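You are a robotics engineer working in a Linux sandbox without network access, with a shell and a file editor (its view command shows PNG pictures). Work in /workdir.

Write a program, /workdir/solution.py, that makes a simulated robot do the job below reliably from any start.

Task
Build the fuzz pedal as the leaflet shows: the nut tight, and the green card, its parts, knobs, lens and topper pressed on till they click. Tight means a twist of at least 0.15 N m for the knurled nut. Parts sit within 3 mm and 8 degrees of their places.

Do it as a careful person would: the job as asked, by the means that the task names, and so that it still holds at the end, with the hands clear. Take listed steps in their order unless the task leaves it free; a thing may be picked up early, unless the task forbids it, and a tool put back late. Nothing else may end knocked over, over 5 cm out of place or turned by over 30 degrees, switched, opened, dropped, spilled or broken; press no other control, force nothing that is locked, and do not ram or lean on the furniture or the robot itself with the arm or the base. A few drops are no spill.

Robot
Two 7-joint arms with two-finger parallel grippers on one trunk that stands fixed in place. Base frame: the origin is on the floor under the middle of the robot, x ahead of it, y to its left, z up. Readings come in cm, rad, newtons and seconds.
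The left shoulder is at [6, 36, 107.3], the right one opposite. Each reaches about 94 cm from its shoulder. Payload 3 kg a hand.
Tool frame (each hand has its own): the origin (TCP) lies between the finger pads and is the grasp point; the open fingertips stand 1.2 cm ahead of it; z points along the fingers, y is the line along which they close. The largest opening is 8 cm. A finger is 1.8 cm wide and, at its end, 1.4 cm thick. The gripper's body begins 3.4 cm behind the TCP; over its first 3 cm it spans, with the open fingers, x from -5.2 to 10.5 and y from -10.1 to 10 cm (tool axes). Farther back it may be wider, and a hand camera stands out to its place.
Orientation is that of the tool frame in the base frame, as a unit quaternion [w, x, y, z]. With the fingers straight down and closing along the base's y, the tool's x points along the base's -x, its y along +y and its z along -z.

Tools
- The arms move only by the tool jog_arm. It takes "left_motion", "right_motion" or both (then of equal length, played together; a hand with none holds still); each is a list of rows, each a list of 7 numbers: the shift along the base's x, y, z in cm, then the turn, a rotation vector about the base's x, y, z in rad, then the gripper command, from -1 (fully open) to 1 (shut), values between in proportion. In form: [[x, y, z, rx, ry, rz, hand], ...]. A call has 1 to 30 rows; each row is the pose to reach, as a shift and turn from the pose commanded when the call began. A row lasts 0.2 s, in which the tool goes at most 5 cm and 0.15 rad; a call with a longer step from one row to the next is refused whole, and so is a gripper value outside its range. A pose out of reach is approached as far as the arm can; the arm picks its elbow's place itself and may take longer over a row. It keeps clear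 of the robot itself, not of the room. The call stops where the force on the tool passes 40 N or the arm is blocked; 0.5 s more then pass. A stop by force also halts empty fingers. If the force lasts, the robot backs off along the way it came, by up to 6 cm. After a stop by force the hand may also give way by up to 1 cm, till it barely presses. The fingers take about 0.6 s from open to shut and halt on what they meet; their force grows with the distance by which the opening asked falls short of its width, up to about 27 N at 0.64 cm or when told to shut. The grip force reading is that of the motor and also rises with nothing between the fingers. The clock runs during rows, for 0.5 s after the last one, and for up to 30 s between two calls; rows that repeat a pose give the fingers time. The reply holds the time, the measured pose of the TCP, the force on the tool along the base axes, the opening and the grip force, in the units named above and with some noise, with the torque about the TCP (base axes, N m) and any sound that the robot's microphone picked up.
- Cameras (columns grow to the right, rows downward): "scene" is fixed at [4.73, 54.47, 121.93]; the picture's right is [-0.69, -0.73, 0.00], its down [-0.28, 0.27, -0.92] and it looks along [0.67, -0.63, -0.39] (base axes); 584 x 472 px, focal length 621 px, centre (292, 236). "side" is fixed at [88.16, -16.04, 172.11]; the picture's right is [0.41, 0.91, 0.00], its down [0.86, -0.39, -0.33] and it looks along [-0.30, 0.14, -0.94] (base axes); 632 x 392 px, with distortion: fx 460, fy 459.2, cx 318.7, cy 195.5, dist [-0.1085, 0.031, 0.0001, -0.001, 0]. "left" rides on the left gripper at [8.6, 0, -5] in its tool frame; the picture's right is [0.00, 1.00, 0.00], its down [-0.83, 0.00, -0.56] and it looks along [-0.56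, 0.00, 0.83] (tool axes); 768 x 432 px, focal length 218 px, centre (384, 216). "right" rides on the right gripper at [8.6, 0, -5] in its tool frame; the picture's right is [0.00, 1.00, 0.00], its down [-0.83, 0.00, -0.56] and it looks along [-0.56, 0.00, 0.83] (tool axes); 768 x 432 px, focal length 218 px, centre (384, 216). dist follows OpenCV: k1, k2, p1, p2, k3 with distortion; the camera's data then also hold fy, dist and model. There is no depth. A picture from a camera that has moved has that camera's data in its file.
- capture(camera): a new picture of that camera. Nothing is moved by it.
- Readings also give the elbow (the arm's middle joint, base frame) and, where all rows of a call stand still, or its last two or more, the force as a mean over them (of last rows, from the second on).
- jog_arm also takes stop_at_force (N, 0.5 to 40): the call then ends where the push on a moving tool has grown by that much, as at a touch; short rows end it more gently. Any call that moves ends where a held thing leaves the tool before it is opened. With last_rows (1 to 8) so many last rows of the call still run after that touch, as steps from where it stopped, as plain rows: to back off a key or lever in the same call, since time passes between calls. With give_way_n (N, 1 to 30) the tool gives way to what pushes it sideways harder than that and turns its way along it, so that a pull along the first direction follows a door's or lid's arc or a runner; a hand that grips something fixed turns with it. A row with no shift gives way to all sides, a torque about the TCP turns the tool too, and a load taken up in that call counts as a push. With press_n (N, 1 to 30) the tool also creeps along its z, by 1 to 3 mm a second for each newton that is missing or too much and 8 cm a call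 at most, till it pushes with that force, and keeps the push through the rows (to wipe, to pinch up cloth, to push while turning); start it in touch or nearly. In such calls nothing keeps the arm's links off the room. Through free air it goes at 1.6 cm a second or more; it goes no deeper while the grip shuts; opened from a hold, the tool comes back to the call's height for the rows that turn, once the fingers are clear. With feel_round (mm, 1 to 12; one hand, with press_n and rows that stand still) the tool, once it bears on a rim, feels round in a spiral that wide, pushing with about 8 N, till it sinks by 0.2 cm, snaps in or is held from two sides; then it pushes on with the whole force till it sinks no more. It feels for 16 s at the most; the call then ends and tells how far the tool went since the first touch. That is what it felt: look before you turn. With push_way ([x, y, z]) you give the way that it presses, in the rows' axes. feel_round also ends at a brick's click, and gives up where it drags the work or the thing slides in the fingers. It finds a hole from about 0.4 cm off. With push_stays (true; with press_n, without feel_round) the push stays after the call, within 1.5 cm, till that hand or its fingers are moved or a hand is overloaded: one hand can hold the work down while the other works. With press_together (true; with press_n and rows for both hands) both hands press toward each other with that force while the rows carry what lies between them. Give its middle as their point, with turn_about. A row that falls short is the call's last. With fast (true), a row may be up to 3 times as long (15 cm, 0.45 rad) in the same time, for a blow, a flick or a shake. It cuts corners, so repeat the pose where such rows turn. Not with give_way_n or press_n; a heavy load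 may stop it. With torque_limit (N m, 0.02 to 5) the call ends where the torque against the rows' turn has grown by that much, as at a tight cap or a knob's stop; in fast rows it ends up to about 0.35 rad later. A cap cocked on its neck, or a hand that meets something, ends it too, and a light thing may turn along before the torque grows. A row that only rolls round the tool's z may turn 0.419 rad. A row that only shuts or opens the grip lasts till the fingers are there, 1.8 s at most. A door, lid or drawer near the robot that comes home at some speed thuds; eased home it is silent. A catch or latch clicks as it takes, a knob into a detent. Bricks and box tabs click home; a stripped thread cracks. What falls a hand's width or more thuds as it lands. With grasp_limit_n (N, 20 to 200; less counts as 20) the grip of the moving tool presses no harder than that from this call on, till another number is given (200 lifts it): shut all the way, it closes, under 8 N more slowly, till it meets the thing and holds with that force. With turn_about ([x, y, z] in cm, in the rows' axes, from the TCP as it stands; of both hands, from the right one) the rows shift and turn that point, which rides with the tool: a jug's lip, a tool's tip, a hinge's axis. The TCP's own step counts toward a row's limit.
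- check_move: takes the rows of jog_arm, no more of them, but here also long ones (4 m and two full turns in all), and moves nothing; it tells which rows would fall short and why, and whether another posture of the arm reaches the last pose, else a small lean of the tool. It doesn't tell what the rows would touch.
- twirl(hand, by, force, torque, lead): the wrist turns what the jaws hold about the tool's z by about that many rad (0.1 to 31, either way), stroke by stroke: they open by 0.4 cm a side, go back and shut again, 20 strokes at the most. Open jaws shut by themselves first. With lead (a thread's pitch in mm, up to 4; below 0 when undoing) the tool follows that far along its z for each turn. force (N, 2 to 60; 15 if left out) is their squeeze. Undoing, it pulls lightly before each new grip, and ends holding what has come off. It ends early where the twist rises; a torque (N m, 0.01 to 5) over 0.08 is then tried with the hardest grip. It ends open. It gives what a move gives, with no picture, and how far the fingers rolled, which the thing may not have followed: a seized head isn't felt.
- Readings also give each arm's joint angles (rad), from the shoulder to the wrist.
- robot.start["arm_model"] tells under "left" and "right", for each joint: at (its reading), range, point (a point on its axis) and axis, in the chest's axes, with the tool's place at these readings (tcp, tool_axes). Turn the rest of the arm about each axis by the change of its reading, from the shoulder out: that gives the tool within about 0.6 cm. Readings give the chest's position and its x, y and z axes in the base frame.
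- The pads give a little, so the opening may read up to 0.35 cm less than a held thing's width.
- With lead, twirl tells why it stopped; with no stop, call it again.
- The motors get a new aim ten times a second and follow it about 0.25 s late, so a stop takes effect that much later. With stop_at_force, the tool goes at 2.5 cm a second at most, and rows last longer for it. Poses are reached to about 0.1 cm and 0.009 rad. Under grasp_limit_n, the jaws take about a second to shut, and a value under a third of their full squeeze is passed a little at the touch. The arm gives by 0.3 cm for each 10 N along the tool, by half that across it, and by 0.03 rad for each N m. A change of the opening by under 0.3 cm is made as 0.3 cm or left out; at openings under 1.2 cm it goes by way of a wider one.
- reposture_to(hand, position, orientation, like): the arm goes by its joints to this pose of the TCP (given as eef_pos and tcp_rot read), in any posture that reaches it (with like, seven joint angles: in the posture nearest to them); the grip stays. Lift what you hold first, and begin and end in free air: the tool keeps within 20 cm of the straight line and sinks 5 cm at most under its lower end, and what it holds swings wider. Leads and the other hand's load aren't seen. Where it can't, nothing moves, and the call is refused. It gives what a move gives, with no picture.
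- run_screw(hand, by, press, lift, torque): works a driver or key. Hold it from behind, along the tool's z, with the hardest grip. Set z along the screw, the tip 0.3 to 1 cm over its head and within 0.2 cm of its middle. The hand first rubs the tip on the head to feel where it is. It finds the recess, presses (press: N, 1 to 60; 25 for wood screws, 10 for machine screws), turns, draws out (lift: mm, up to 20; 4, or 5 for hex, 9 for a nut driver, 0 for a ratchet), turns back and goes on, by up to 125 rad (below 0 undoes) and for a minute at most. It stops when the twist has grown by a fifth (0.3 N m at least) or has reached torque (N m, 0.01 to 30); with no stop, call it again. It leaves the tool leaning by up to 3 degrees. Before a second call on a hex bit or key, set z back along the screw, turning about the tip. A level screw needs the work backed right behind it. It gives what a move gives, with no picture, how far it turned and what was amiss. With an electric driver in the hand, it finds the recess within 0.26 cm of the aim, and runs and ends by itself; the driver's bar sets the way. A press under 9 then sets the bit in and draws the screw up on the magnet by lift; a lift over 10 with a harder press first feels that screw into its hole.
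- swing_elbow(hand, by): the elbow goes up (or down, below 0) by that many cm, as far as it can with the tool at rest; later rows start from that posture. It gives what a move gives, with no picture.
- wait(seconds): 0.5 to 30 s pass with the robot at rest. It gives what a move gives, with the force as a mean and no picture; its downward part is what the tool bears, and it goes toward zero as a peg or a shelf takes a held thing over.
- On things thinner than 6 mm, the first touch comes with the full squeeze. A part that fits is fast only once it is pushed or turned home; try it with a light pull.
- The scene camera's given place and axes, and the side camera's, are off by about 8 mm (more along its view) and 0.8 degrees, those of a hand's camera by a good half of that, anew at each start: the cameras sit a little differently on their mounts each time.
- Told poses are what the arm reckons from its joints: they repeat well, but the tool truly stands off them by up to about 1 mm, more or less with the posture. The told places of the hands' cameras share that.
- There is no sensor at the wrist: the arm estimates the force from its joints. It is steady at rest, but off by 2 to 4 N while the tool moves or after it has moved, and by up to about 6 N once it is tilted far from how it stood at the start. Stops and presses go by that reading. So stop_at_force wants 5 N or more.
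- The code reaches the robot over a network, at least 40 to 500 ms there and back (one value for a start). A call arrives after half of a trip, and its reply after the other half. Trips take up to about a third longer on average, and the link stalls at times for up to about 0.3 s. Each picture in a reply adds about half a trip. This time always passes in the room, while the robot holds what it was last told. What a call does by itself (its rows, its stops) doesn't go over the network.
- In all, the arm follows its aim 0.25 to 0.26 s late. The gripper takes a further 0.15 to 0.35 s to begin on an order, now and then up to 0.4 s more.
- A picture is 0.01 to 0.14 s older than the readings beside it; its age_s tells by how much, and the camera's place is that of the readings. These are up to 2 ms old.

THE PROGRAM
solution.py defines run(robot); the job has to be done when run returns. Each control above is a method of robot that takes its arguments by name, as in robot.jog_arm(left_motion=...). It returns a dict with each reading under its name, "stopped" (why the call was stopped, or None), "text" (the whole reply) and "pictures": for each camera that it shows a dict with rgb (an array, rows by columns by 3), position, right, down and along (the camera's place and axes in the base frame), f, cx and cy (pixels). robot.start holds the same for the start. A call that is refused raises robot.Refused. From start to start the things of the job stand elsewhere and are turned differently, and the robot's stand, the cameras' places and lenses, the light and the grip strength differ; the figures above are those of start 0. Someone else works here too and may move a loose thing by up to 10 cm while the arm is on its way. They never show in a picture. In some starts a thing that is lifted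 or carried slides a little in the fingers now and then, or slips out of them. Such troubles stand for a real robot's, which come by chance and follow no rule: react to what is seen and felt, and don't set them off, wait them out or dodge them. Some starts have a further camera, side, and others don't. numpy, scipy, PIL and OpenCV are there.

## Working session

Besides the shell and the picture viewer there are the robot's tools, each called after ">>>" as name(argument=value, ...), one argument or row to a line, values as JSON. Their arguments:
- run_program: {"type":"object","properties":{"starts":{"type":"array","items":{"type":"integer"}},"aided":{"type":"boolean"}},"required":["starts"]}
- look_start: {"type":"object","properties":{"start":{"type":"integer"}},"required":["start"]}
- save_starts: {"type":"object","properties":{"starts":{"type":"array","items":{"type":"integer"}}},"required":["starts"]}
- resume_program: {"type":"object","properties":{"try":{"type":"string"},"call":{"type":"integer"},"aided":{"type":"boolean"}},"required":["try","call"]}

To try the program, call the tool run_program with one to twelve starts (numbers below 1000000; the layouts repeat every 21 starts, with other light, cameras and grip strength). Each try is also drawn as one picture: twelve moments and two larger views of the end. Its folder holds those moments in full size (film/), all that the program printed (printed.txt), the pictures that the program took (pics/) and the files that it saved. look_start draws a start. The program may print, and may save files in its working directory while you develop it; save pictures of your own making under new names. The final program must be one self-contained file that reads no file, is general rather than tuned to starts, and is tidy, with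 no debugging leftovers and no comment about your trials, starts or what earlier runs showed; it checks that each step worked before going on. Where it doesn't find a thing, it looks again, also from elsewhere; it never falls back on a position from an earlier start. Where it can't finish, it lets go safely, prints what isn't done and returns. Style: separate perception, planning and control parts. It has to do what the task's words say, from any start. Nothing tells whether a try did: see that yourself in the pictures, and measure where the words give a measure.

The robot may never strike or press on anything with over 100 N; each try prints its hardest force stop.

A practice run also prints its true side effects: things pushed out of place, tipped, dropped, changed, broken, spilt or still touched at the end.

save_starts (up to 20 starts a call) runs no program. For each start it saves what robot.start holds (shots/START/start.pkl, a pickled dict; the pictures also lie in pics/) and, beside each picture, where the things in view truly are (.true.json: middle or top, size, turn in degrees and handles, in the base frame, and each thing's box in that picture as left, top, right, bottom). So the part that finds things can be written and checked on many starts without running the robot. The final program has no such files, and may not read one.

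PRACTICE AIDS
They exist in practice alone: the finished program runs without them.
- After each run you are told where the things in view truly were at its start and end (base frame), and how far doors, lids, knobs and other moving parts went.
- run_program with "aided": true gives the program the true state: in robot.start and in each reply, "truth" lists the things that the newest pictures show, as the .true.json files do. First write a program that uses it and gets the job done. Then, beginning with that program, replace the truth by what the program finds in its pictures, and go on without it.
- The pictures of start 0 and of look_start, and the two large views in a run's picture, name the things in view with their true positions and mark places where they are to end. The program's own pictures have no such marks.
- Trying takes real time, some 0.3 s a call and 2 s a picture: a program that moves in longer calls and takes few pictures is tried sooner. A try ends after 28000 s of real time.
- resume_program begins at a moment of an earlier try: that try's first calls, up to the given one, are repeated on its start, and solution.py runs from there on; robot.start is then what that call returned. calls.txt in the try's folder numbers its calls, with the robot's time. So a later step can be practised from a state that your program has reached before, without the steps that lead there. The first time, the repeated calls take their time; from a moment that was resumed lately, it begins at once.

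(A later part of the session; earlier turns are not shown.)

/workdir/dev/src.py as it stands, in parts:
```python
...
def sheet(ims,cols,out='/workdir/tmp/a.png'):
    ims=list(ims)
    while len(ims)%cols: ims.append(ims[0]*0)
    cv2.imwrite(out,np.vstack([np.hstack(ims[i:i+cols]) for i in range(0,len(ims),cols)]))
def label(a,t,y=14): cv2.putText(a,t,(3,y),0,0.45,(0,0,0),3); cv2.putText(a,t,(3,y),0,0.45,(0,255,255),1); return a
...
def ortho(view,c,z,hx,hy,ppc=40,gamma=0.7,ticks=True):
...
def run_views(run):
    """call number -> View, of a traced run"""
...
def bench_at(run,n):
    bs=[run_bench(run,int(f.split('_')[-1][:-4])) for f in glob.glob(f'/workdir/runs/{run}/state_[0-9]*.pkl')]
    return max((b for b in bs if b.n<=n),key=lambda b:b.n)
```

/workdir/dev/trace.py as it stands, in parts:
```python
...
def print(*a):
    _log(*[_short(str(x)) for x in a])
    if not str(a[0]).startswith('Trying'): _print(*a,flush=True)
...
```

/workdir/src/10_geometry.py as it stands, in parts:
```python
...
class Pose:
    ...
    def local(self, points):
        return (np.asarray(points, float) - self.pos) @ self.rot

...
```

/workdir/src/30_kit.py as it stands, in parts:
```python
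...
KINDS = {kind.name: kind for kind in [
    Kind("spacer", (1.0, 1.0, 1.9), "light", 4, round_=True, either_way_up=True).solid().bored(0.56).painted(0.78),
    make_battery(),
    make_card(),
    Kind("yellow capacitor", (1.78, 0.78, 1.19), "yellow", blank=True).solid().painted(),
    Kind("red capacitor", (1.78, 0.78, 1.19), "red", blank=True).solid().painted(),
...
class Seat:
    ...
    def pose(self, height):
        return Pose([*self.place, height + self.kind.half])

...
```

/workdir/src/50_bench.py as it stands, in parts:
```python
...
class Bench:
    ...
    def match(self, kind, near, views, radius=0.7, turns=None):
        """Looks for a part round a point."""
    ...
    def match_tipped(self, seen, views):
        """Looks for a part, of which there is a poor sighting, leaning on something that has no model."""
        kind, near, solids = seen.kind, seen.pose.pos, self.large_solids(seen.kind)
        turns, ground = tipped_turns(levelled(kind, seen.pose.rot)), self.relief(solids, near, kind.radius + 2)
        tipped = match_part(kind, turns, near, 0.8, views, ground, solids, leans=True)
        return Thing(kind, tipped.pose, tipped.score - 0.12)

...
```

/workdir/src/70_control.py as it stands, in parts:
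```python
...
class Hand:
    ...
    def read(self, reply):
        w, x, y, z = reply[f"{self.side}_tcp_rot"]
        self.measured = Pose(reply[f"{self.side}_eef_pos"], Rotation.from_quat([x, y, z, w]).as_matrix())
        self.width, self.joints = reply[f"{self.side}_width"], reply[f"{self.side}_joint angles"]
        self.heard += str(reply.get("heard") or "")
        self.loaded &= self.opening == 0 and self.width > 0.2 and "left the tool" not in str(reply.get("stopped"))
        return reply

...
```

```bash
cd /workdir && awk '/===== 6 /,/===== 7 /' runs/042_start159/trace.txt | grep -v "straighten\|  -> \[" | cut -c1-170 | head -48; echo; awk '/===== 0 /,/===== 4 /' runs/042_start147/trace.txt | grep -v "straighten\|  -> \[\|jog\|load" | cut -c1-150 | head -70
```

```text
[206] ===== 6 red capacitor cpu85 l [0.5, 0.8, -0.1, 1.7, 0.1, 0.7, 0.4]
[214]  NOT red capacitor (6.85,11.50,0.89) yaw14 t90 s-0.30 v2  TRUE d[5.5, -25.2, -1.0] y108 t90
[225]  NOT red capacitor (-11.18,-0.97,0.11) yaw36 t30 s-0.32 v2  TRUE d[1.4, -16.3, 0.3] y89 t90
[225]  sweep left 0 20 17
[256]  see red capacitor (12.38,-13.53,-0.11) yaw-164 t92 s0.40 v3  TRUE d[-0.0, -0.1, 0.0] y108 t90
[262]  MAT r c3.2 d0.48 p0.5 w1.24 (11.85,-13.72,0.96)y18p-27 > (0.46,-16.36,1.58)y18p23  TRUE d[-0.0, -0.1, 0.0] y108 t90
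[264]     jog 8 (11.81,-13.62,2.23) F [-0.0, 3.0, 2.0] w2.33  touch   
[264] Trying again: the fingers met something beside the red capacitor.
[272]  see red capacitor (12.41,-13.52,-0.11) yaw-163 t92 s0.57 v1  TRUE d[-0.0, -0.1, 0.0] y108 t90
[278]  MAT r c5.2 d0.21 p0.8 w1.62 (12.00,-13.54,0.59)y2p-27 > (0.25,-11.99,1.56)y2p20  TRUE d[-0.0, -0.1, 0.0] y108 t90
[280]     jog 8 (12.01,-13.50,1.15) F [-0.0, 1.0, 2.0] w2.73  touch   
[280] Trying again: the fingers met something beside the red capacitor.
[288]  see red capacitor (12.41,-13.55,-0.11) yaw-163 t92 s0.55 v1  TRUE d[-0.1, -0.1, 0.0] y108 t90
[293]  MAT r c5.9 d0.23 p0.8 w1.62 (11.94,-13.58,0.60)y183p35 > (0.22,-13.49,1.49)y182p-12  TRUE d[-0.0, -0.1, 0.0] y108 t90
[295]     jog 8 (11.94,-13.55,1.05) F [0.0, 1.0, 2.0] w2.75  touch   
[295] Trying again: the fingers met something beside the red capacitor.
[304]  see red capacitor (12.42,-13.55,-0.11) yaw-163 t92 s0.54 v1  TRUE d[-0.1, -0.1, 0.0] y108 t90
[311]  MAT l c6.9 d0.22 p0.8 w1.62 (11.97,-13.57,0.60)y-178p35 > (0.19,-11.89,1.49)y-148p-12  TRUE d[-0.1, -0.1, 0.0] y108 t90
[313]     jog 8 (12.00,-13.64,0.86) F [1.0, -2.0, -1.0] w2.7  touch   
[313] Trying again: the fingers met something beside the red capacitor.
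[323]  see red capacitor (12.43,-13.55,-0.11) yaw-163 t92 s0.52 v1  TRUE d[-0.1, -0.1, 0.0] y108 t90
[328]  MAT r c7.6 d0.19 p2.8 w1.91 (11.97,-13.44,0.60)y167p35 > (3.15,-13.53,1.59)y167p-7  TRUE d[-0.1, -0.1, 0.0] y108 t90
[330]     jog 8 (11.92,-13.43,1.65) F [0.0, 2.0, 3.0] w3.02  touch   
[330] Trying again: the fingers met something beside the red capacitor.
[339]  see red capacitor (12.39,-13.53,-0.11) yaw-163 t92 s0.53 v1  TRUE d[-0.0, -0.1, 0.0] y108 t90
[345]  MAT r c3.4 d0.33 p0.1 w1.24 (11.88,-13.71,1.28)y19p-27 > (0.69,-16.27,1.74)y19p23  TRUE d[-0.0, -0.1, 0.0] y108 t90
[350]   let go (0.04,-16.52,-0.05)
[356]  see red capacitor (-0.22,-16.63,0.39) yaw-162 t90 s0.50 v1  TRUE d[-0.0, -0.0, 0.0] y-162 t90
[362]  MAT r c2.4 d0.43 p0.0 w1.78 (-0.04,-17.18,1.58)y109p-25 > (-0.29,-15.55,1.56)y108p51  TRUE d[-0.0, -0.0, -0.0] y-162 t90
[367]   let go (0.07,-16.52,0.10)
[373]  see red capacitor (-0.01,-16.23,0.59) yaw-161 t0 s0.57 v1  TRUE d[-0.0, -0.1, 0.0] y18 t180
[378]  FIT r c0.7 d0.82 p0.0 w1.78 (0.10,-16.56,1.52)y109p0 > (0.32,-2.08,4.02)y90p0  TRUE d[-0.0, -0.1, 0.0] y18 t180
[383]   load w1.73  TRUE d[-0.0, -0.0, 0.1] y0 t179
[385]     jog 7 (0.39,-2.06,4.07) F [1.0, 2.0, 2.0] w1.73  touch   
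[385]   let go (0.40,-1.71,2.55)
[395]  see red capacitor (0.30,-1.70,3.01) yaw-178 t1 s0.65 v2  TRUE d[0.1, -0.1, 0.1] y1 t170
[399]   push 20 proud 0.31 
[401]   push 27 proud 0.34 
[410]  see red capacitor (0.39,-1.66,3.14) yaw-178 t179 s0.57 v2  TRUE d[0.0, -0.1, -0.0] y1 t170
[415]  MAT r c1.7 d0.58 p0.0 w1.80 (0.47,-2.58,4.11)y92p-25 > (4.12,-14.38,1.64)y122p51  TRUE d[0.0, -0.1, -0.2] y1 t170
[421]   let go (4.47,-15.05,-0.02)
[427]  see red capacitor (4.47,-14.95,0.39) yaw-145 t90 s0.47 v1  TRUE d[-0.0, -0.1, 0.0] y-144 t90
[432]  MAT r c0.5 d0.61 p0.0 w1.19 (4.46,-14.96,1.32)y36p0 > (0.01,-12.00,1.33)y35p0  TRUE d[-0.0, -0.1, 0.0] y-144 t90
[437]   let go (-0.02,-12.01,-0.18)
[443]  see red capacitor (0.02,-11.99,0.39) yaw-146 t90 s0.62 v1  TRUE d[0.0, -0.1, 0.0] y-145 t90
[448]  MAT r c2.5 d0.43 p0.0 w1.78 (0.36,-12.47,1.58)y125p-25 > (0.94,-15.67,1.56)y124p51  TRUE d[0.0, -0.1, 0.0] y-145 t90
[454]   let go (1.49,-16.55,0.10)
[460]  see red capacitor (1.31,-16.31,0.60) yaw-146 t0 s0.51 v1  TRUE d[0.0, -0.0, 0.0] y-146 t0

[44] ===== 0 spacer cpu53 r [0.3, 1.1, 0.1, 0.9, 0.0, 1.5, 0.3]
[54]  NOT spacer (-11.36,-26.10,0.35) yaw-178 t90 s0.18 v3  TRUE d[22.5, 46.1, -0.5] y62 t0
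[61]  NOT spacer (10.45,-27.83,0.50) yaw-113 t90 s-0.20 v2  TRUE d[0.7, 47.8, -0.6] y62 t0
[68]  NOT spacer (7.36,-20.96,0.50) yaw-36 t90 s-2.34 v2  TRUE d[3.8, 40.9, -0.6] y62 t0
[78]  NOT spacer (-11.44,-22.87,-0.50) yaw-179 t90 s0.13 v3  TRUE d[22.6, 42.8, 0.4] y62 t0
[86]  see spacer (-5.37,34.57,-0.08) yaw-3 t0 s0.68 v1  TRUE d[0.1, 0.0, -0.0] y143 t0
[91]  FIT l c1.4 d0.81 p0.0 w1.00 (-5.37,34.57,0.37)y-90p0 > (5.60,-2.00,1.70)y-135p0  TRUE d[0.1, 0.0, -0.0] y143 t0
[98]   let go (5.64,-2.00,0.23)
[108]  see spacer (5.68,-2.00,1.17) yaw-48 t0 s0.57 v2  TRUE d[0.0, -0.0, 0.0] y98 t0
[108] ===== 1 spacer cpu82 l [0.6, 0.9, 0.1, 1.3, -0.1, 0.7, 0.1]
[111]  see spacer (11.43,33.81,-0.52) yaw-166 t90 s0.88 v1  TRUE d[0.1, -0.1, 0.0] y17 t90
[116]  MAT l c1.6 d0.50 p0.0 w1.00 (11.52,33.82,0.32)y16p0 > (-2.91,-8.97,1.35)y16p0  TRUE d[0.1, -0.0, 0.0] y17 t90
[122]   let go (-3.02,-8.97,-0.44)
[129]  see spacer (-3.01,-9.02,0.50) yaw-124 t90 s0.74 v1  TRUE d[0.0, -0.1, -0.0] y16 t90
[134]  MAT l c2.4 d0.37 p0.0 w1.00 (-3.64,-9.22,1.55)y-164p51 > (-6.27,-8.07,1.79)y-74p-32  TRUE d[0.0, -0.1, -0.0] y16 t90
[140]   let go (-6.04,-8.91,0.06)
[146]  see spacer (-5.98,-8.89,0.95) yaw-73 t180 s0.72 v1  TRUE d[-0.0, -0.0, -0.1] y84 t180
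[150]  FIT l c0.7 d0.81 p0.0 w1.00 (-5.99,-8.87,1.40)y-44p0 > (5.60,2.00,1.70)y-45p0  TRUE d[0.0, -0.1, -0.1] y84 t180
[157]   let go (5.65,2.02,0.25)
[167]  see spacer (5.63,2.01,1.21) yaw-72 t179 s0.78 v2  TRUE d[-0.0, -0.0, -0.0] y83 t180
[167] ===== 2 spacer cpu90 l [0.6, 0.9, -0.1, 1.4, -0.2, 0.7, 0.7]
[170]  see spacer (-1.52,36.88,-0.10) yaw-4 t0 s0.60 v1  TRUE d[0.0, -0.0, -0.0] y88 t0
[175]  FIT l c0.4 d0.81 p0.0 w1.00 (-1.51,36.88,0.35)y-45p0 > (-5.60,-2.00,1.70)y-45p0  TRUE d[0.0, -0.0, -0.0] y88 t0
[182]   let go (-5.59,-2.02,0.19)
[192]  see spacer (-5.59,-2.03,1.20) yaw-4 t0 s0.67 v2  TRUE d[0.0, -0.1, -0.0] y88 t0
[192] ===== 3 spacer cpu92 l [0.9, 0.7, -0.2, 1.6, -0.2, 0.7, 1.4]
[204]  NOT spacer (10.44,-32.31,0.50) yaw-91 t90 s-0.03 v3  TRUE d[-4.8, 30.3, 0.7] y98 t0
[211]  see spacer (2.25,-33.64,-0.41) yaw145 t86 s0.33 v2  TRUE d[3.4, 31.6, 1.6] y98 t0
[216]   hover doubt  TRUE d[3.4, 31.6, 1.6] y98 t0
[227]  NOT spacer (2.25,-33.64,-0.41) yaw145 t86 s0.13 v3  TRUE d[3.4, 31.6, 1.6] y98 t0
[227] Trying again: the spacer is no longer there.
[241]  NOT spacer (2.25,-33.64,-0.41) yaw145 t86 s0.17 v3  TRUE d[3.4, 31.6, 1.6] y98 t0
[248]  NOT spacer (6.17,-20.08,0.49) yaw152 t90 s-2.33 v2  TRUE d[-0.5, 18.0, 0.7] y98 t0
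[251]  see spacer (0.84,-33.91,-0.52) yaw112 t90 s0.32 v1  TRUE d[4.8, 31.9, 1.7] y98 t0
[256]   hover doubt  TRUE d[4.8, 31.9, 1.7] y98 t0
[267]  NOT spacer (0.84,-33.91,-0.52) yaw112 t90 s0.09 v3  TRUE d[4.8, 31.9, 1.7] y98 t0
[267] Trying again: the spacer is no longer there.
[281]  NOT spacer (0.84,-33.91,-0.52) yaw112 t90 s0.17 v3  TRUE d[4.8, 31.9, 1.7] y98 t0
[291]  NOT spacer (-11.83,-27.06,-0.51) yaw94 t90 s0.17 v3  TRUE d[6.2, 25.0, 1.7] y88 t0
[298]  NOT spacer (6.20,-20.09,0.49) yaw-16 t90 s-2.07 v2  TRUE d[-0.5, 18.1, 0.7] y98 t0
[308]  see spacer (2.26,-33.86,-0.41) yaw88 t89 s0.25 v3  TRUE d[3.4, 31.8, 1.6] y98 t0
[313]   hover doubt  TRUE d[3.4, 31.8, 1.6] y98 t0
[317]  see spacer (2.38,-33.64,-0.50) yaw90 t90 s0.36 v1  TRUE d[3.3, 31.6, 1.7] y98 t0
[322]  MAT r c1.2 d0.54 p0.0 w1.90 (2.37,-34.39,0.32)y90p0 > (-3.02,-11.24,1.33)y90p0  TRUE d[3.3, 31.6, 1.7] y98 t0
[326] Trying again: the fingers missed the spacer.
[340]  NOT spacer (2.37,-33.64,-0.50) yaw90 t90 s0.13 v3  TRUE d[3.3, 31.6, 1.7] y98 t0
[350]  NOT spacer (0.81,-33.90,-0.50) yaw-45 t90 s0.15 v3  TRUE d[4.9, 31.9, 1.7] y98 t0
[357]  NOT spacer (6.11,-20.07,0.49) yaw159 t90 s-2.21 v2  TRUE d[-0.4, 18.0, 0.7] y98 t0
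[363]  NOT spacer (-11.22,-27.40,0.07) yaw-8 t70 s-0.00 v2  TRUE d[5.6, 25.3, 1.1] y88 t0
[378]  NOT spacer (-14.29,-21.55,-0.50) yaw-177 t90 s0.01 v3  TRUE d[8.7, 19.5, 1.7] y88 t0
[392]  NOT spacer (-13.41,-17.03,-0.51) yaw79 t90 s0.04 v3  TRUE d[7.8, 14.9, 1.7] y88 t0
[392]  sweep right 0 20 17
[421]  NOT spacer (5.55,-8.69,1.10) yaw1 t90 s0.10 v3  TRUE d[0.2, 6.7, 0.1] y98 t0
[431]  NOT spacer (-10.94,-20.57,0.20) yaw74 t90 s-0.07 v3  TRUE d[5.3, 18.5, 1.0] y88 t0
[438]  NOT spacer (-3.62,23.41,0.95) yaw5 t0 s-0.37 v2  TRUE d[14.8, -3.4, -1.0] y62 t0
[438]  sweep left 0 20 17
[460]  see spacer (11.13,20.00,-0.07) yaw0 t0 s0.65 v1  TRUE d[0.0, -0.0, -0.0] y62 t0
[465]  FIT l c1.0 d0.71 p0.0 w1.00 (11.12,20.00,1.32)y-45p0 > (-5.60,2.00,2.64)y-45p0  TRUE d[0.0, -0.0, -0.0] y62 t0
[472]   let go (-5.51,1.95,0.31)
[483]  see spacer (-5.59,2.01,1.24) yaw1 t1 s0.52 v2  TRUE d[0.0, -0.1, -0.0] y63 t0
[483] ===== 4 battery cpu224 r [-0.0, 0.6, 0.6, 2.0, -0.1, 0.7, -1.5]
```

```bash
cd /workdir && cat > tmp/t159.py <<'EOF'
exec(open('/workdir/dev/src.py').read())
V=run_views('042_start159'); B=bench_at('042_start159',240); k=KINDS['red capacitor']
ns=[n for n in V.list if 240<n<345]
print([(n,B.mat.local(V[n].eye.pos).round(1).tolist()) for n in ns])
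vs=[V[n] for n in ns[1:4]]
u=B.match_tipped(B.match(k,B.pedal([12.38,-13.55,0]),vs,.8),vs); S=B.mat.local(u.pose(k.shape.corners[0])); print(S.round(2), u.score)
ims=[]
for n in (ns[1],ns[2],ns[-1]):
    ims.append(label(ortho(V[n],B.mat([13,-15,0]),75.0,3,7,32),str(n)))
V2=[V[n] for n in V.list if n<=44][2:]
for v in V2:
    if v.side=='right' and B.mat.local(v.eye.pos)[0]>-7: ims.append(label(ortho(v,B.mat([13,round(B.mat.local(v.eye.pos)[1]),0]),75.0,3,7,32),str(B.mat.local(v.eye.pos).round())))
sheet(ims[:6],3)
EOF
python3 tmp/t159.py
```

```text
[(243, [0.5, 37.8, 18.0]), (248, [13.9, -14.7, 13.0]), (252, [3.2, -12.8, 11.1]), (256, [14.1, -14.8, 11.3]), (262, [1.4, -16.6, 5.8]), (272, [14.4, -15.2, 11.0]), (278, [1.2, -13.4, 5.4]), (288, [14.4, -15.1, 10.9]), (293, [16.4, -13.9, 14.6]), (304, [14.4, -15.2, 11.0]), (311, [16.4, -13.2, 14.9]), (323, [14.4, -15.2, 11.0]), (328, [16.2, -14.8, 14.6]), (339, [14.5, -15.3, 10.9])]
[[ 11.71 -14.37  -0.56]
 [ 12.82 -14.05   0.79]
 [ 13.38 -13.85   0.29]
 [ 12.27 -14.18  -1.07]
 [ 11.34 -13.24  -0.54]
 [ 12.45 -12.92   0.82]
 [ 13.01 -12.72   0.31]
 [ 11.91 -13.05  -1.04]] 0.39669368155498097
```

View /workdir/tmp/a.png

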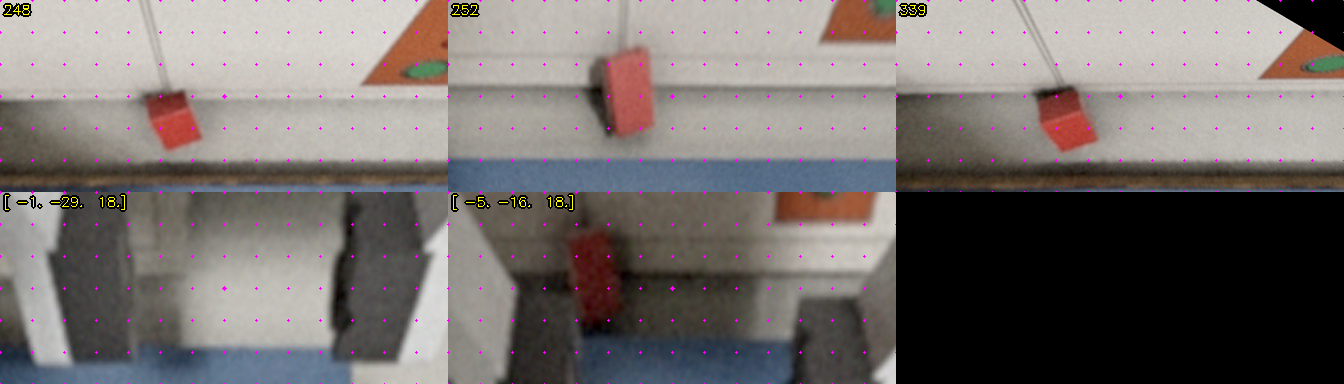

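```bash
cd /workdir && ls src && wc -l src/*.py && cat src/60_room.py
```

```text
00_head.py
10_geometry.py
20_hand.py
30_kit.py
35_relief.py
40_view.py
45_match.py
50_bench.py
60_room.py
65_moves.py
70_control.py
80_job.py
    15 src/00_head.py
   158 src/10_geometry.py
    62 src/20_hand.py
   242 src/30_kit.py
    38 src/35_relief.py
   258 src/40_view.py
   284 src/45_match.py
   257 src/50_bench.py
   129 src/60_room.py
   286 src/65_moves.py
   132 src/70_control.py
   393 src/80_job.py
  2254 total
# ---------------------------------------------------------------------------
# Planning. An aim is a pose of the hand: x, y, z, yaw and pitch.
# ---------------------------------------------------------------------------

def tool_pose(aim):
    return Pose(aim[:3], tool_axes(*aim[3:]))


def raised(aim, by):
    return aim + [0, 0, by, 0, 0]


def forward_lean(aim):
    return max(tool_axes(*aim[3:])[0, 2], 0)


def upright(aim):
    """The aim with the hand level; if it leaned forward, it is drawn back under the wrist."""
    return aim * [1, 1, 1, 1, 0] + [WRIST * forward_lean(aim), 0, 0, 0, 0]


def steps_along(way, shift, degrees):
    """Aims along a way, its first one left out, that lie no more than a shift and a turn apart."""
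    aims = []
    for a, b in zip(way, way[1:]):
        count = np.ceil(max(np.linalg.norm(b[:3] - a[:3]) / shift, np.linalg.norm(b[3:] - a[3:]) / degrees, 1))
        aims += list(np.linspace(a, b, int(count) + 1)[1:])
    return aims


def strain(side, aim):
    """How hard an aim is on an arm: nought in the middle of its range, infinite beyond its ends."""
    axis = tool_axes(*aim[3:])[:, 2]
    wrist = aim[:3] + WRIST * axis - SHOULDERS[side]
    along = wrist @ axis
    stretch = np.hypot(np.linalg.norm(wrist - along * axis) - 8.8, along)
    twist = abs(aim[3] - heading(aim[:3] - SHOULDERS[side]) - (18 if side == "right" else -18)) / 148
    if stretch > 70.5 or twist > 1:
        return np.inf
    wrist -= 8.8 * unit(wrist - along * axis)
    out = np.linalg.norm(wrist[:2])
    forearm = np.arctan2(-wrist[2], out) + np.arccos((stretch ** 2 + 478) / (78.6 * stretch)) + 0.21
    bent_back = np.degrees(forearm - np.arctan2(-axis[2], axis[:2] @ wrist[:2] / out))
    return np.inf if bent_back > 26 else max(0.0, stretch - 66) / 5 + twist ** 4 + max(0.0, bent_back - 5) / 25


def windings(side, aim):
    """The aim with each yaw, a full turn apart, at which the arm reaches it; and the strain."""
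    aims = [np.array([*aim[:3], yaw, aim[4]]) for yaw in wrap(aim[3]) + np.array([-360, 0, 360]) if abs(yaw) < 230]
    return [(aim, cost) for aim in aims if (cost := strain(side, aim)) < np.inf]


@lru_cache(maxsize=64)
def finger_sweep(*openings):
    return np.vstack([points for opening in openings for points in both_fingers(FINGER_SKIN, opening)])


class Room:
    """The space that is free for the hand. The fingers may reach into the one part that is being handled."""

    FINGER_MARGINS, BODY_MARGINS, PRICES = (0.28, 0.16, 0.04), (0.8, 0.4, 0.2), (0.0, 0.4, 1.2)
    GAP = 0.1

    def __init__(self, bench, thing=None):
        self.mat, self.known = bench.mat, {}
        area = self.mat([5, 0, 0]), np.array([21, 52])
        self.fine = bench.relief(bench.solids(but=thing), *area, 0.04)
        self.others = bench.relief(bench.solids(but=thing), *area, 0.2)
        self.coarse = bench.relief(bench.solids(), *area, 0.2)
        self.for_fingers = [self.fine.widened(margin) for margin in self.FINGER_MARGINS]
        self.for_body = [self.coarse.widened(margin) for margin in self.BODY_MARGINS]
        self.safe = MAT_Z + (6.5 if any(bench.missing(kind) for kind in KINDS.values() if kind.large) else 2.8)
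        self.leaflet = LEAFLET_X[0]
        if thing:  # the leaflet does not stand where the part lies
            x, y, _ = self.mat.local(thing.pose(thing.kind.skin)).T
            self.leaflet = np.clip(x.max() + 0.2, *LEAFLET_X) if y.mean() < LEAFLET_Y[1] else LEAFLET_X[0]

    def backdrop(self, points):
        """A bound on the height of the leaflet, which leans back, and of the things at the far side of the desk."""
        x, y, _ = self.mat.local(points).T
        foot = np.select([(y > LEAFLET_Y[0]) & (y < LEAFLET_Y[1]), y > DESK_Y], [self.leaflet, LEAFLET_X[1]], DESK_X)
        return TABLE_Z + np.clip(2.75 * (x - foot), 0, 30)

    def floors(self, aim, *openings):
        """For each width of margin, the lowest height of the aim at which the hand is clear at these openings."""
        key = (*np.round(aim[:2], 2), round(wrap(aim[3]), 1), round(aim[4], 1), *np.round(openings, 2))
            tool = Pose([*aim[:2], 0], tool_axes(*aim[3:]))
            fingers, body = tool(finger_sweep(*key[4:])), tool(BODY_SKIN)
            floors = np.maximum(self.fine.lifts(fingers, self.for_fingers), self.coarse.lifts(body, self.for_body))
            both = np.vstack([fingers[::2], body])
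            if self.mat.local(both)[:, 0].max() > LEAFLET_X[0] - 0.5:
                floors = np.maximum(floors, [(self.backdrop(both + margin * self.mat.rot[:, 0]) - both[:, 2]).max()
                                             for margin in self.FINGER_MARGINS])
            self.known[key] = floors + self.GAP

    def price(self, aim, *openings):
        """What the tightness of an aim costs; infinite if the hand has no room."""
        floors = self.floors(aim, *openings)
        return next((price for price, floor in zip(self.PRICES, floors) if floor < aim[2] + 1e-3), np.inf)

    def route(self, start, end, opening, load=()):
        """A way between two aims that leads over everything, with a load given as points in the tool's frame.

        A hand that leans forward is levelled for a long way, on which its wrist could flip over.
        """
        points = np.vstack([finger_sweep(round(opening, 1))[::3], BODY_SKIN, np.reshape(load, (-1, 3))])
        heights, ways = np.maximum(self.others.widened(1.0), MAT_Z + 1.2 if len(load) else self.safe + 1.0), []
        direct = [start] + steps_along([start, end], 5.0, 20.0)
        levelling = len(direct) > 2 and max(map(forward_lean, direct)) > 0.2
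        forward = np.append(self.mat.rot[:, 0], [0, 0])
        for limit in (np.inf, 2.0, -5.0):  # drawing back first lets the hand turn away from the leaflet
            drawn = [aim - forward * max(self.mat.local(aim[:3])[0] - limit, 0) for aim in (start, end)]
            way, cruise = [start, drawn[0], *(map(upright, drawn) if levelling else ()), drawn[1], end], 0.0
            for aim in [start] + steps_along(way, 1.2, 5.0):
                swept = Pose([*aim[:2], 0], tool_axes(*aim[3:]))(points)
                under = np.maximum(self.others.at(swept, heights), self.backdrop(swept + 0.3 * self.mat.rot[:, 0]))
                cruise = max(cruise, (under - swept[:, 2]).max() + 1.0)
            way = [start] + [raised(aim, max(0, cruise - aim[2])) for aim in way] + [end]
            length = np.linalg.norm(np.diff(np.array(way)[:, :3], axis=0), axis=1).sum()
            ways.append((length + 2 * cruise, [b for a, b in zip(way, way[1:]) if np.abs(b - a).max() > 1e-6] or [end]))
        return min(ways, key=lambda way: way[0])[1]

    @cached_property
    def elbow_room(self):
        """For each cell, how far it lies from anything that is not bare mat."""
        bare = np.abs(self.others.heights - MAT_Z) < 0.05
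        return cv2.distanceTransform(bare.astype(np.uint8), cv2.DIST_L2, 5) * self.others.cell
```

```bash
cd /workdir && cat src/80_job.py
```

```text
# ---------------------------------------------------------------------------
# The job
# ---------------------------------------------------------------------------

OVERVIEW = {"left": np.array([50.0, 18, 104, 0, 0]), "right": np.array([50.0, -22, 104, 0, 0])}
PARKING = {"left": np.array([42.0, 52, 102, 0, 0]), "right": np.array([42.0, -52, 102, 0, 0])}
SURVEY_ROWS = {"left": (38, 26, 14), "right": (-3, -16, -29)}
HOVER = 3.5
NUT_TORQUE = 0.25


class Job:
    """Works through the seats with one arm over the bench at a time."""

    def __init__(self, robot):
        self.hands = {side: Hand(robot, side) for side in SHOULDERS}
        self.hand, self.bench, self.under_way = self.hands["left"], None, None

    # Getting about

    def withdraw(self, hand, goal):
        if np.abs(hand.aim - goal).max() > 1:
            low = self.bench and hand.aim[2] < 100
            hand.travel(Room(self.bench).route(hand.aim, goal, hand.opening) if low else [goal])

    def straighten(self, hand):
        """Brings an arm back into an easy posture, high above the bench."""
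        if hand.aim[2] < 92:
            hand.rise(92 - hand.aim[2], 3.0)
        with suppress(Mishap):
            self.withdraw(hand, OVERVIEW[hand.side])
        if hand.aim[2] > 87:
            hand.unwind(OVERVIEW[hand.side])

    def park(self, hand):
        if hand.cramped:
            self.straighten(hand)
        self.withdraw(hand, PARKING[hand.side])

    def use(self, side):
        """Makes an arm the working one, with the other out of its way."""
        if self.hand.side != side:
            self.park(self.hand)
            self.hand = self.hands[side]
        if self.hand.cramped:
            self.straighten(self.hand)
        return self.hand

    def go(self, room, options, opening):
        """Takes a hand to the first of some aims, each given with its arm, that it can reach."""
        for side, aim in options[:15]:
            hand = self.use(side)
            way = room.route(hand.aim, aim, max(opening, hand.opening))
            if hand.reaches(way):
                if opening != hand.opening and hand.aim[2] < way[0][2] - 0.5:
                    hand.travel(way[:1])
                hand.opening = opening
                hand.travel(way)
                return aim
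        raise OutOfReach("no arm reaches there")

    # Looking

    def sweep(self, side, yaw=0, pitch=20, height=17):
        """Pictures of one arm's half of the bench."""
        views, room = [], Room(self.bench)
        for x, opening, rows in ((-8, 8.0, SURVEY_ROWS[side]), (3, 3.0, SURVEY_ROWS[side][::-1])):
            for y in rows:
                eye, options = self.bench.mat([x, y, height]), []
                for back in range(0, 20, 2):
                    aim = np.array([*(eye - tool_axes(yaw, pitch) @ CAMERA_MOUNT.pos - back * X), yaw, pitch])
                    aim[2] = max(aim[2], room.safe + FINGERTIP + 1)
                    if strain(side, aim) < 0.9 and room.floors(aim, opening)[0] < aim[2] - 0.5:
                        options.append((side, aim))
                with suppress(OutOfReach):
                    self.go(room, options, opening)
                    views.append(self.hand.look())
        return views

    def overview(self):
        """The mat's pose, and for each arm the pictures from high above the bench in which it was found."""
        for shift in ([0, 0, 0, 0, 0], [10, 0, 5, 0, 0], [-8, 0, 8, 0, 0]):
            for side, hand in self.hands.items():
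                hand.travel([OVERVIEW[side] + shift])
            views = {side: [hand.look()] for side, hand in self.hands.items()}
            for side, hand in self.hands.items():
                balance_colours(hand.camera, views[side])
            mat, score = find_mat(views["left"] + views["right"])
            if score >= 0.1:
                return mat, views
        raise Unfinished("the mat is not in sight")

    def survey(self):
        """Finds the mat, learns how the hand cameras sit, and takes stock of the kit."""
        mat, views = self.overview()
        self.park(self.hands["right"])
        self.bench = bench = Bench(mat)
        close = {side: self.sweep(side) for side in SHOULDERS}
        for side, hand in self.hands.items():
            calibrate_mount(hand.camera, views[side] + close[side])
            balance_colours(hand.camera, views[side] + close[side])
        both = [view.renewed() for view in close["left"] + close["right"]]
        bench.mat = bench.pedal = fit(MAT, mat, both, (1, 1, 0, 0, 0, 2), (12, 8, 5, 3, 2))[0]
        bench.locate_pedal(both)
        bench.take_stock(both, [KINDS["card"], KINDS["cover"]])
        for side, hand in self.hands.items():
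            refine_mount(hand.camera, [view.renewed() for view in views[side] + close[side]], bench.solids())
        both = [view.renewed() for view in both]
        bench.locate_pedal(both)
        bench.take_stock(both, KINDS.values())

    def look_at(self, thing, height=10.5):
        """Adds a picture of a part, or of where it was, from a new side."""
        self.go(*plan_looks(self.bench, thing, thing.views, self.hand, height), 8.0)
        thing.views.append(self.hand.look())

    def inspect(self, thing, seat):
        """Looks at a part from close by, from more sides till two sightings agree. Returns whether it is there."""
        at_pedal, seen = self.bench.at_pedal(thing.pose.pos), thing
        thing.views = []
        for count in (1, 2, 3):
            self.look_at(thing)
            if at_pedal and count == 1:
                continue
            before, seen = seen, self.bench.recognise(thing, thing.views, seat)
            if not at_pedal:
                self.bench.discount(seen, thing.views)
            if seen.score > SURE and before.score > LIKELY and seen.agrees_with(before) or count > 1 and seen.score < 0:
                break
        if seen.score > thing.least:
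            thing.pose = seen.pose
        thing.score = seen.score
        if at_pedal:
            self.bench.locate_pedal(thing.views, 0.15)
        return seen.score > thing.least

    def searches(self, lost):
        """Sets of views in which to seek a part: round where it was lost, then of the whole bench from more sides."""
        sides = sorted(SHOULDERS, key=lambda side: side != self.hand.side)
        if lost:
            yield lost.views
            with suppress(OutOfReach):
                self.look_at(lost, 17)
            yield lost.views
        for yaw, pitch, height in ((0, 20, 17), (50, 15, 13), (-50, 15, 13)):
            for side in sides:
                yield self.sweep(side, yaw, pitch, height)

    def find(self, seat, thing):
        """A loose part for a seat, freshly seen: the given one if it is still there."""
        kind, bench, rejected = seat.kind, self.bench, []

        def confirmed(candidate):
            with suppress(OutOfReach):
                if self.inspect(candidate, seat):
                    return True
            bench.loose.remove(candidate)
            rejected.append(Thing(kind, candidate.pose, candidate.score))
            return False

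        thing = thing if thing in bench.loose else bench.nearest(kind)
        if thing and confirmed(thing):
            return thing
        for stage, views in enumerate(self.searches(thing)):
            for _ in range(3):
                bench.take_stock(views, [kind], 0.15 if thing and stage < 2 else 0.0, rejected, far=True)
                other = bench.nearest(kind)
                if not other or thing and stage == 0 and bench.missing(kind):
                    break
                if confirmed(other):
                    return other
        unclear = [other for other in rejected if not bench.at_pedal(other.pose.pos)] + bench.phantoms
        for other in sorted(unclear, key=lambda other: 0.05 * other.setbacks - other.score):
            if other.score > FAINT:  # the fingers will tell whether it is there
                other.least = FAINT
                bench.loose.append(other)
                if confirmed(other):
                    return other
        raise Unfinished(f"no {kind.name} is to be found")

    # Handling

    def approach(self, thing, seat, aside):
        """Plans a move, brings the hand over the part and corrects the move by a last look."""
        doubted = False
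        for _ in range(4):
            planner = Planner(self.bench, thing, seat, self.hand.side)
            untried = (move for move in (planner.shifts() if aside else planner.moves())
                       if not any(move.resembles(old) for old in thing.failures))
            move = next((move for move in islice(untried, 40) if self.can_make(move, planner.room)), None)
            if not move:
                thing.failures.clear()
                raise Blocked(f"the {thing.kind.name} cannot be taken where it lies")
            self.go(Room(self.bench), [(move.side, raised(move.pick, HOVER + thing.kind.half))], move.grip.opening)
            view = self.hand.look()
            if not still_there(thing, view):
                if doubted:  # it was seen again just now, so it is this picture that misleads
                    return move, planner
                doubted = True
                if not self.inspect(thing, seat):
                    raise Mishap(f"the {thing.kind.name} is no longer there")
                continue
            thing.views = thing.views[-2:] + [view]
            seen = self.bench.recognise(thing, thing.views, seat)
            change, thing.pose = seen.pose @ thing.pose.inverse(), seen.pose
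            shift = change(move.pick[:3]) - move.pick[:3]
            if np.linalg.norm(shift) < 0.2 and degrees_apart(change.rot, np.eye(3)) < 10:
                move.pick = move.pick + [*shift[:2], 0, change.yaw, 0]
                return move, planner
        raise Mishap(f"the pictures of the {thing.kind.name} disagree")

    def can_make(self, move, room):
        hand, over = self.use(move.side), raised(move.pick, HOVER)
        carrying = room.route(over, raised(move.put, HOVER), move.grip.width)
        return hand.reaches([*room.route(hand.aim, over, 8)[1:], move.pick, *carrying, move.put])

    def make_room(self, thing, seat):
        """Shifts a part that keeps the hand from another one."""
        for other in in_the_way(self.bench, thing, seat, self.hand.side):
            own_seat = next(place for place in SEATS if place.kind is other.kind)
            if not self.inspect(other, own_seat):
                self.bench.loose.remove(other)
                return
            with suppress(Blocked):
                self.advance(other, own_seat, aside=True)
                return
        raise Mishap(f"there is no room to take the {thing.kind.name}")

    def advance(self, thing, seat, aside=False):
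        """Makes one move with a part: on to its seat, or to where and how it is easier to take."""
        move, planner = self.approach(thing, seat, aside)
        hand, grip, kind = self.hand, move.grip, thing.kind
        thing.failures.append(move)
        hand.travel([raised(move.pick, hand.aim[2] - move.pick[2])])
        if hand.creep(move.pick, 0.25, 8) and hand.aim[2] > move.pick[2] + 0.15:
            raise Mishap(f"the fingers met something beside the {kind.name}")
        hand.open_to(0.0)
        hand.loaded = True
        if not (grip.width - 0.35 if move.seat else min(kind.size) / 2) < hand.width < grip.width + 0.3:
            if hand.width < 0.2 and thing.score < SURE:
                self.bench.loose.remove(thing)
                self.bench.phantoms.append(Thing(kind, thing.pose))
            hand.open_to(grip.opening)
            raise Mishap(f"the fingers missed the {kind.name}")
        hand.heard, self.under_way = "", move
        thing.handled, thing.sank, thing.clicked, thing.least = True, False, False, LIKELY
        self.carry(grip, planner.room, raised(move.put, 1.5 + (seat.entry - seat.release if move.seat else 0)))
        if move.seat:
            self.insert(move, planner)
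        else:
            self.set_down(grip, move.put)
            thing.pose = move.outcome
        thing.failures.remove(move)

    def carry(self, grip, room, aim):
        hand, thing = self.hand, grip.thing
        load = grip.held(np.vstack([thing.kind.skin, *thing.kind.shape.corners]))
        try:
            hand.travel(room.route(hand.aim, aim, grip.width, load), 3.0)
            if not hand.loaded:
                raise Mishap(f"the {thing.kind.name} slipped out")
        finally:
            thing.pose = hand.measured @ grip.held

    def set_down(self, grip, aim):
        self.hand.creep(aim, 0.15, 9)
        self.let_go(grip, grip.release + 0.4)

    def let_go(self, grip, opening):
        hand = self.hand
        grip.thing.pose = hand.measured @ grip.held
        hand.open_to(min(max(opening, hand.width + 0.5), 8))
        hand.travel([raised(hand.aim, 1.0 + 2 * grip.thing.kind.half)], 1.0)

    def insert(self, move, planner):
        """Lowers the held part on to its seat, feeling for the way in where it does not sink at once."""
        hand, grip, seat, thing = self.hand, move.grip, move.seat, move.grip.thing
        self.bench.locate_pedal([hand.look()], 0.1)
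        target = self.bench.pedal @ seat.pose(seat.release)
        put = grip.putting(target.pos, move.put[3] + target.yaw - planner.pedal.yaw, move.put[4])
        hand.travel([raised(put, seat.entry - seat.release + 0.4)], 0.6)
        hand.creep(raised(put, -0.5), 0.12, 7)
        before, slack = np.inf, seat.slack
        while hand.loaded and slack < (proud := hand.measured.pos[2] - put[2]) < before - 0.1:
            hand.feel_round(seat.feel)
            before, slack = proud, max(slack, 0.25)
        if not hand.loaded or hand.measured.pos[2] - put[2] > slack:
            raise Mishap(f"the {thing.kind.name} did not sink on to its seat")
        self.let_go(grip, grip.release)
        thing.sank, thing.clicked = True, "snap" in hand.heard

    def fingertips_over(self, thing, seat):
        """Brings the fingertips over a seated part. Returns the aim at which they would touch it once it is home."""
        options = [(side, raised(aim, 0.7)) for side, aim in plan_presses(self.bench, thing, seat, self.hand)]
        return raised(self.go(Room(self.bench), options, thing.kind.press[1]), -0.7)

    def push(self, home, force):
        """Pushes down with a force and draws back. Returns how far the part stands proud."""
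        self.hand.creep(raised(home, -0.2 - 0.04 * force), 0.07, force)
        proud = self.hand.measured.pos[2] - home[2]
        self.hand.travel([raised(home, 0.7)], 0.5)
        return proud

    def press(self, thing, seat):
        """Pushes a seated part home with the fingertips. Returns whether it clicked."""
        home = self.fingertips_over(thing, seat)
        self.hand.heard = ""
        for force in (20, 27) if thing.kind.blank else (20, 27, 33):
            proud = self.push(home, force)
            if "snap" in self.hand.heard:
                return True
            if force > 20 and proud < 0.12:
                break
        if thing.kind.blank:  # it does not catch, so it is upside down
            thing.pose = Pose(thing.pose.pos, thing.pose.rot @ spin(180, X))
        return False

    def tighten(self, thing, seat):
        """Runs the nut down its thread until the twist has risen twice, and feels whether it is down."""
        options = [(side, raised(aim, 1.6)) for side, aim in plan_twirls(self.bench, seat, self.hand)]
        start = raised(self.go(Room(self.bench), options, thing.kind.size[0] + 1.0), -1.6)
        if self.hand.creep(start, 0.2, 9):
            raise Mishap("the fingers met something beside the nut")
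        rises = 0
        for _ in range(27):
            rises += self.hand.twirl(NUT_STROKE, NUT_TORQUE)
            self.hand.travel([start], 1.0)
            if rises == 2:
                break
        return self.push(self.fingertips_over(thing, seat), 7) < 0.18 and rises == 2

    def make_fast(self, thing, seat):
        """Tightens a seated part or presses it home, if it needs that. Returns whether it is fast."""
        if seat.kind.name == "nut":
            return self.tighten(thing, seat)
        return seat.home is None or thing.clicked or self.press(thing, seat)

    def install(self, seat):
        """Brings a part to its seat and makes it fast, looking at it before and after each move."""
        bench, thing, doubted, threaded = self.bench, None, False, False
        for _ in range(24):
            try:
                if not threaded:  # lifting a nut that has been turned would lift the pedal
                    thing = self.find(seat, thing)
                    if doubted or not seat.holds(bench.pedal.inverse() @ thing.pose):
                        doubted = False
                        try:
                            self.advance(thing, seat)
                        except Blocked:
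                            self.make_room(thing, seat)
                        continue
                threaded = seat.kind.name == "nut"
                if self.make_fast(thing, seat):
                    bench.loose.remove(thing)
                    bench.phantoms.clear()
                    bench.fitted.append(Thing(seat.kind, seat.pose(seat.home or seat.rest)))
                    return
                doubted = True
            except (Mishap, self.hand.robot.Refused) as mishap:
                print(f"Trying again: {mishap}.")
                self.recover()
                if thing in bench.loose and not threaded:
                    bench.distrust(thing)
        raise Unfinished(f"the {seat.kind.name} would not go on")

    def recover(self):
        """Puts whatever the hand holds back where it was taken, and lifts the hand clear."""
        hand, move = self.hand, self.under_way
        if hand.loaded:
            try:
                self.carry(move.grip, Room(self.bench, move.grip.thing), raised(move.pick, 1.5))
                self.set_down(move.grip, move.pick)
            except Mishap:
                if hand.loaded:
                    self.set_down(move.grip, raised(hand.aim, TABLE_Z - hand.aim[2]))
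        hand.rise(4.0, 1.0)
        self.straighten(hand)


def run(robot):
    job, done = Job(robot), 0
    try:
        job.survey()
        for seat in SEATS:
            job.install(seat)
            done += 1
        print("The pedal is built.")
    except (Unfinished, Mishap, robot.Refused) as problem:
        print(f"Stopped: {problem}. Not done: {', '.join(seat.kind.name for seat in SEATS[done:])}.")
        with suppress(Mishap, robot.Refused):
            job.recover()
    with suppress(Mishap, robot.Refused):
        job.park(job.hand)
```

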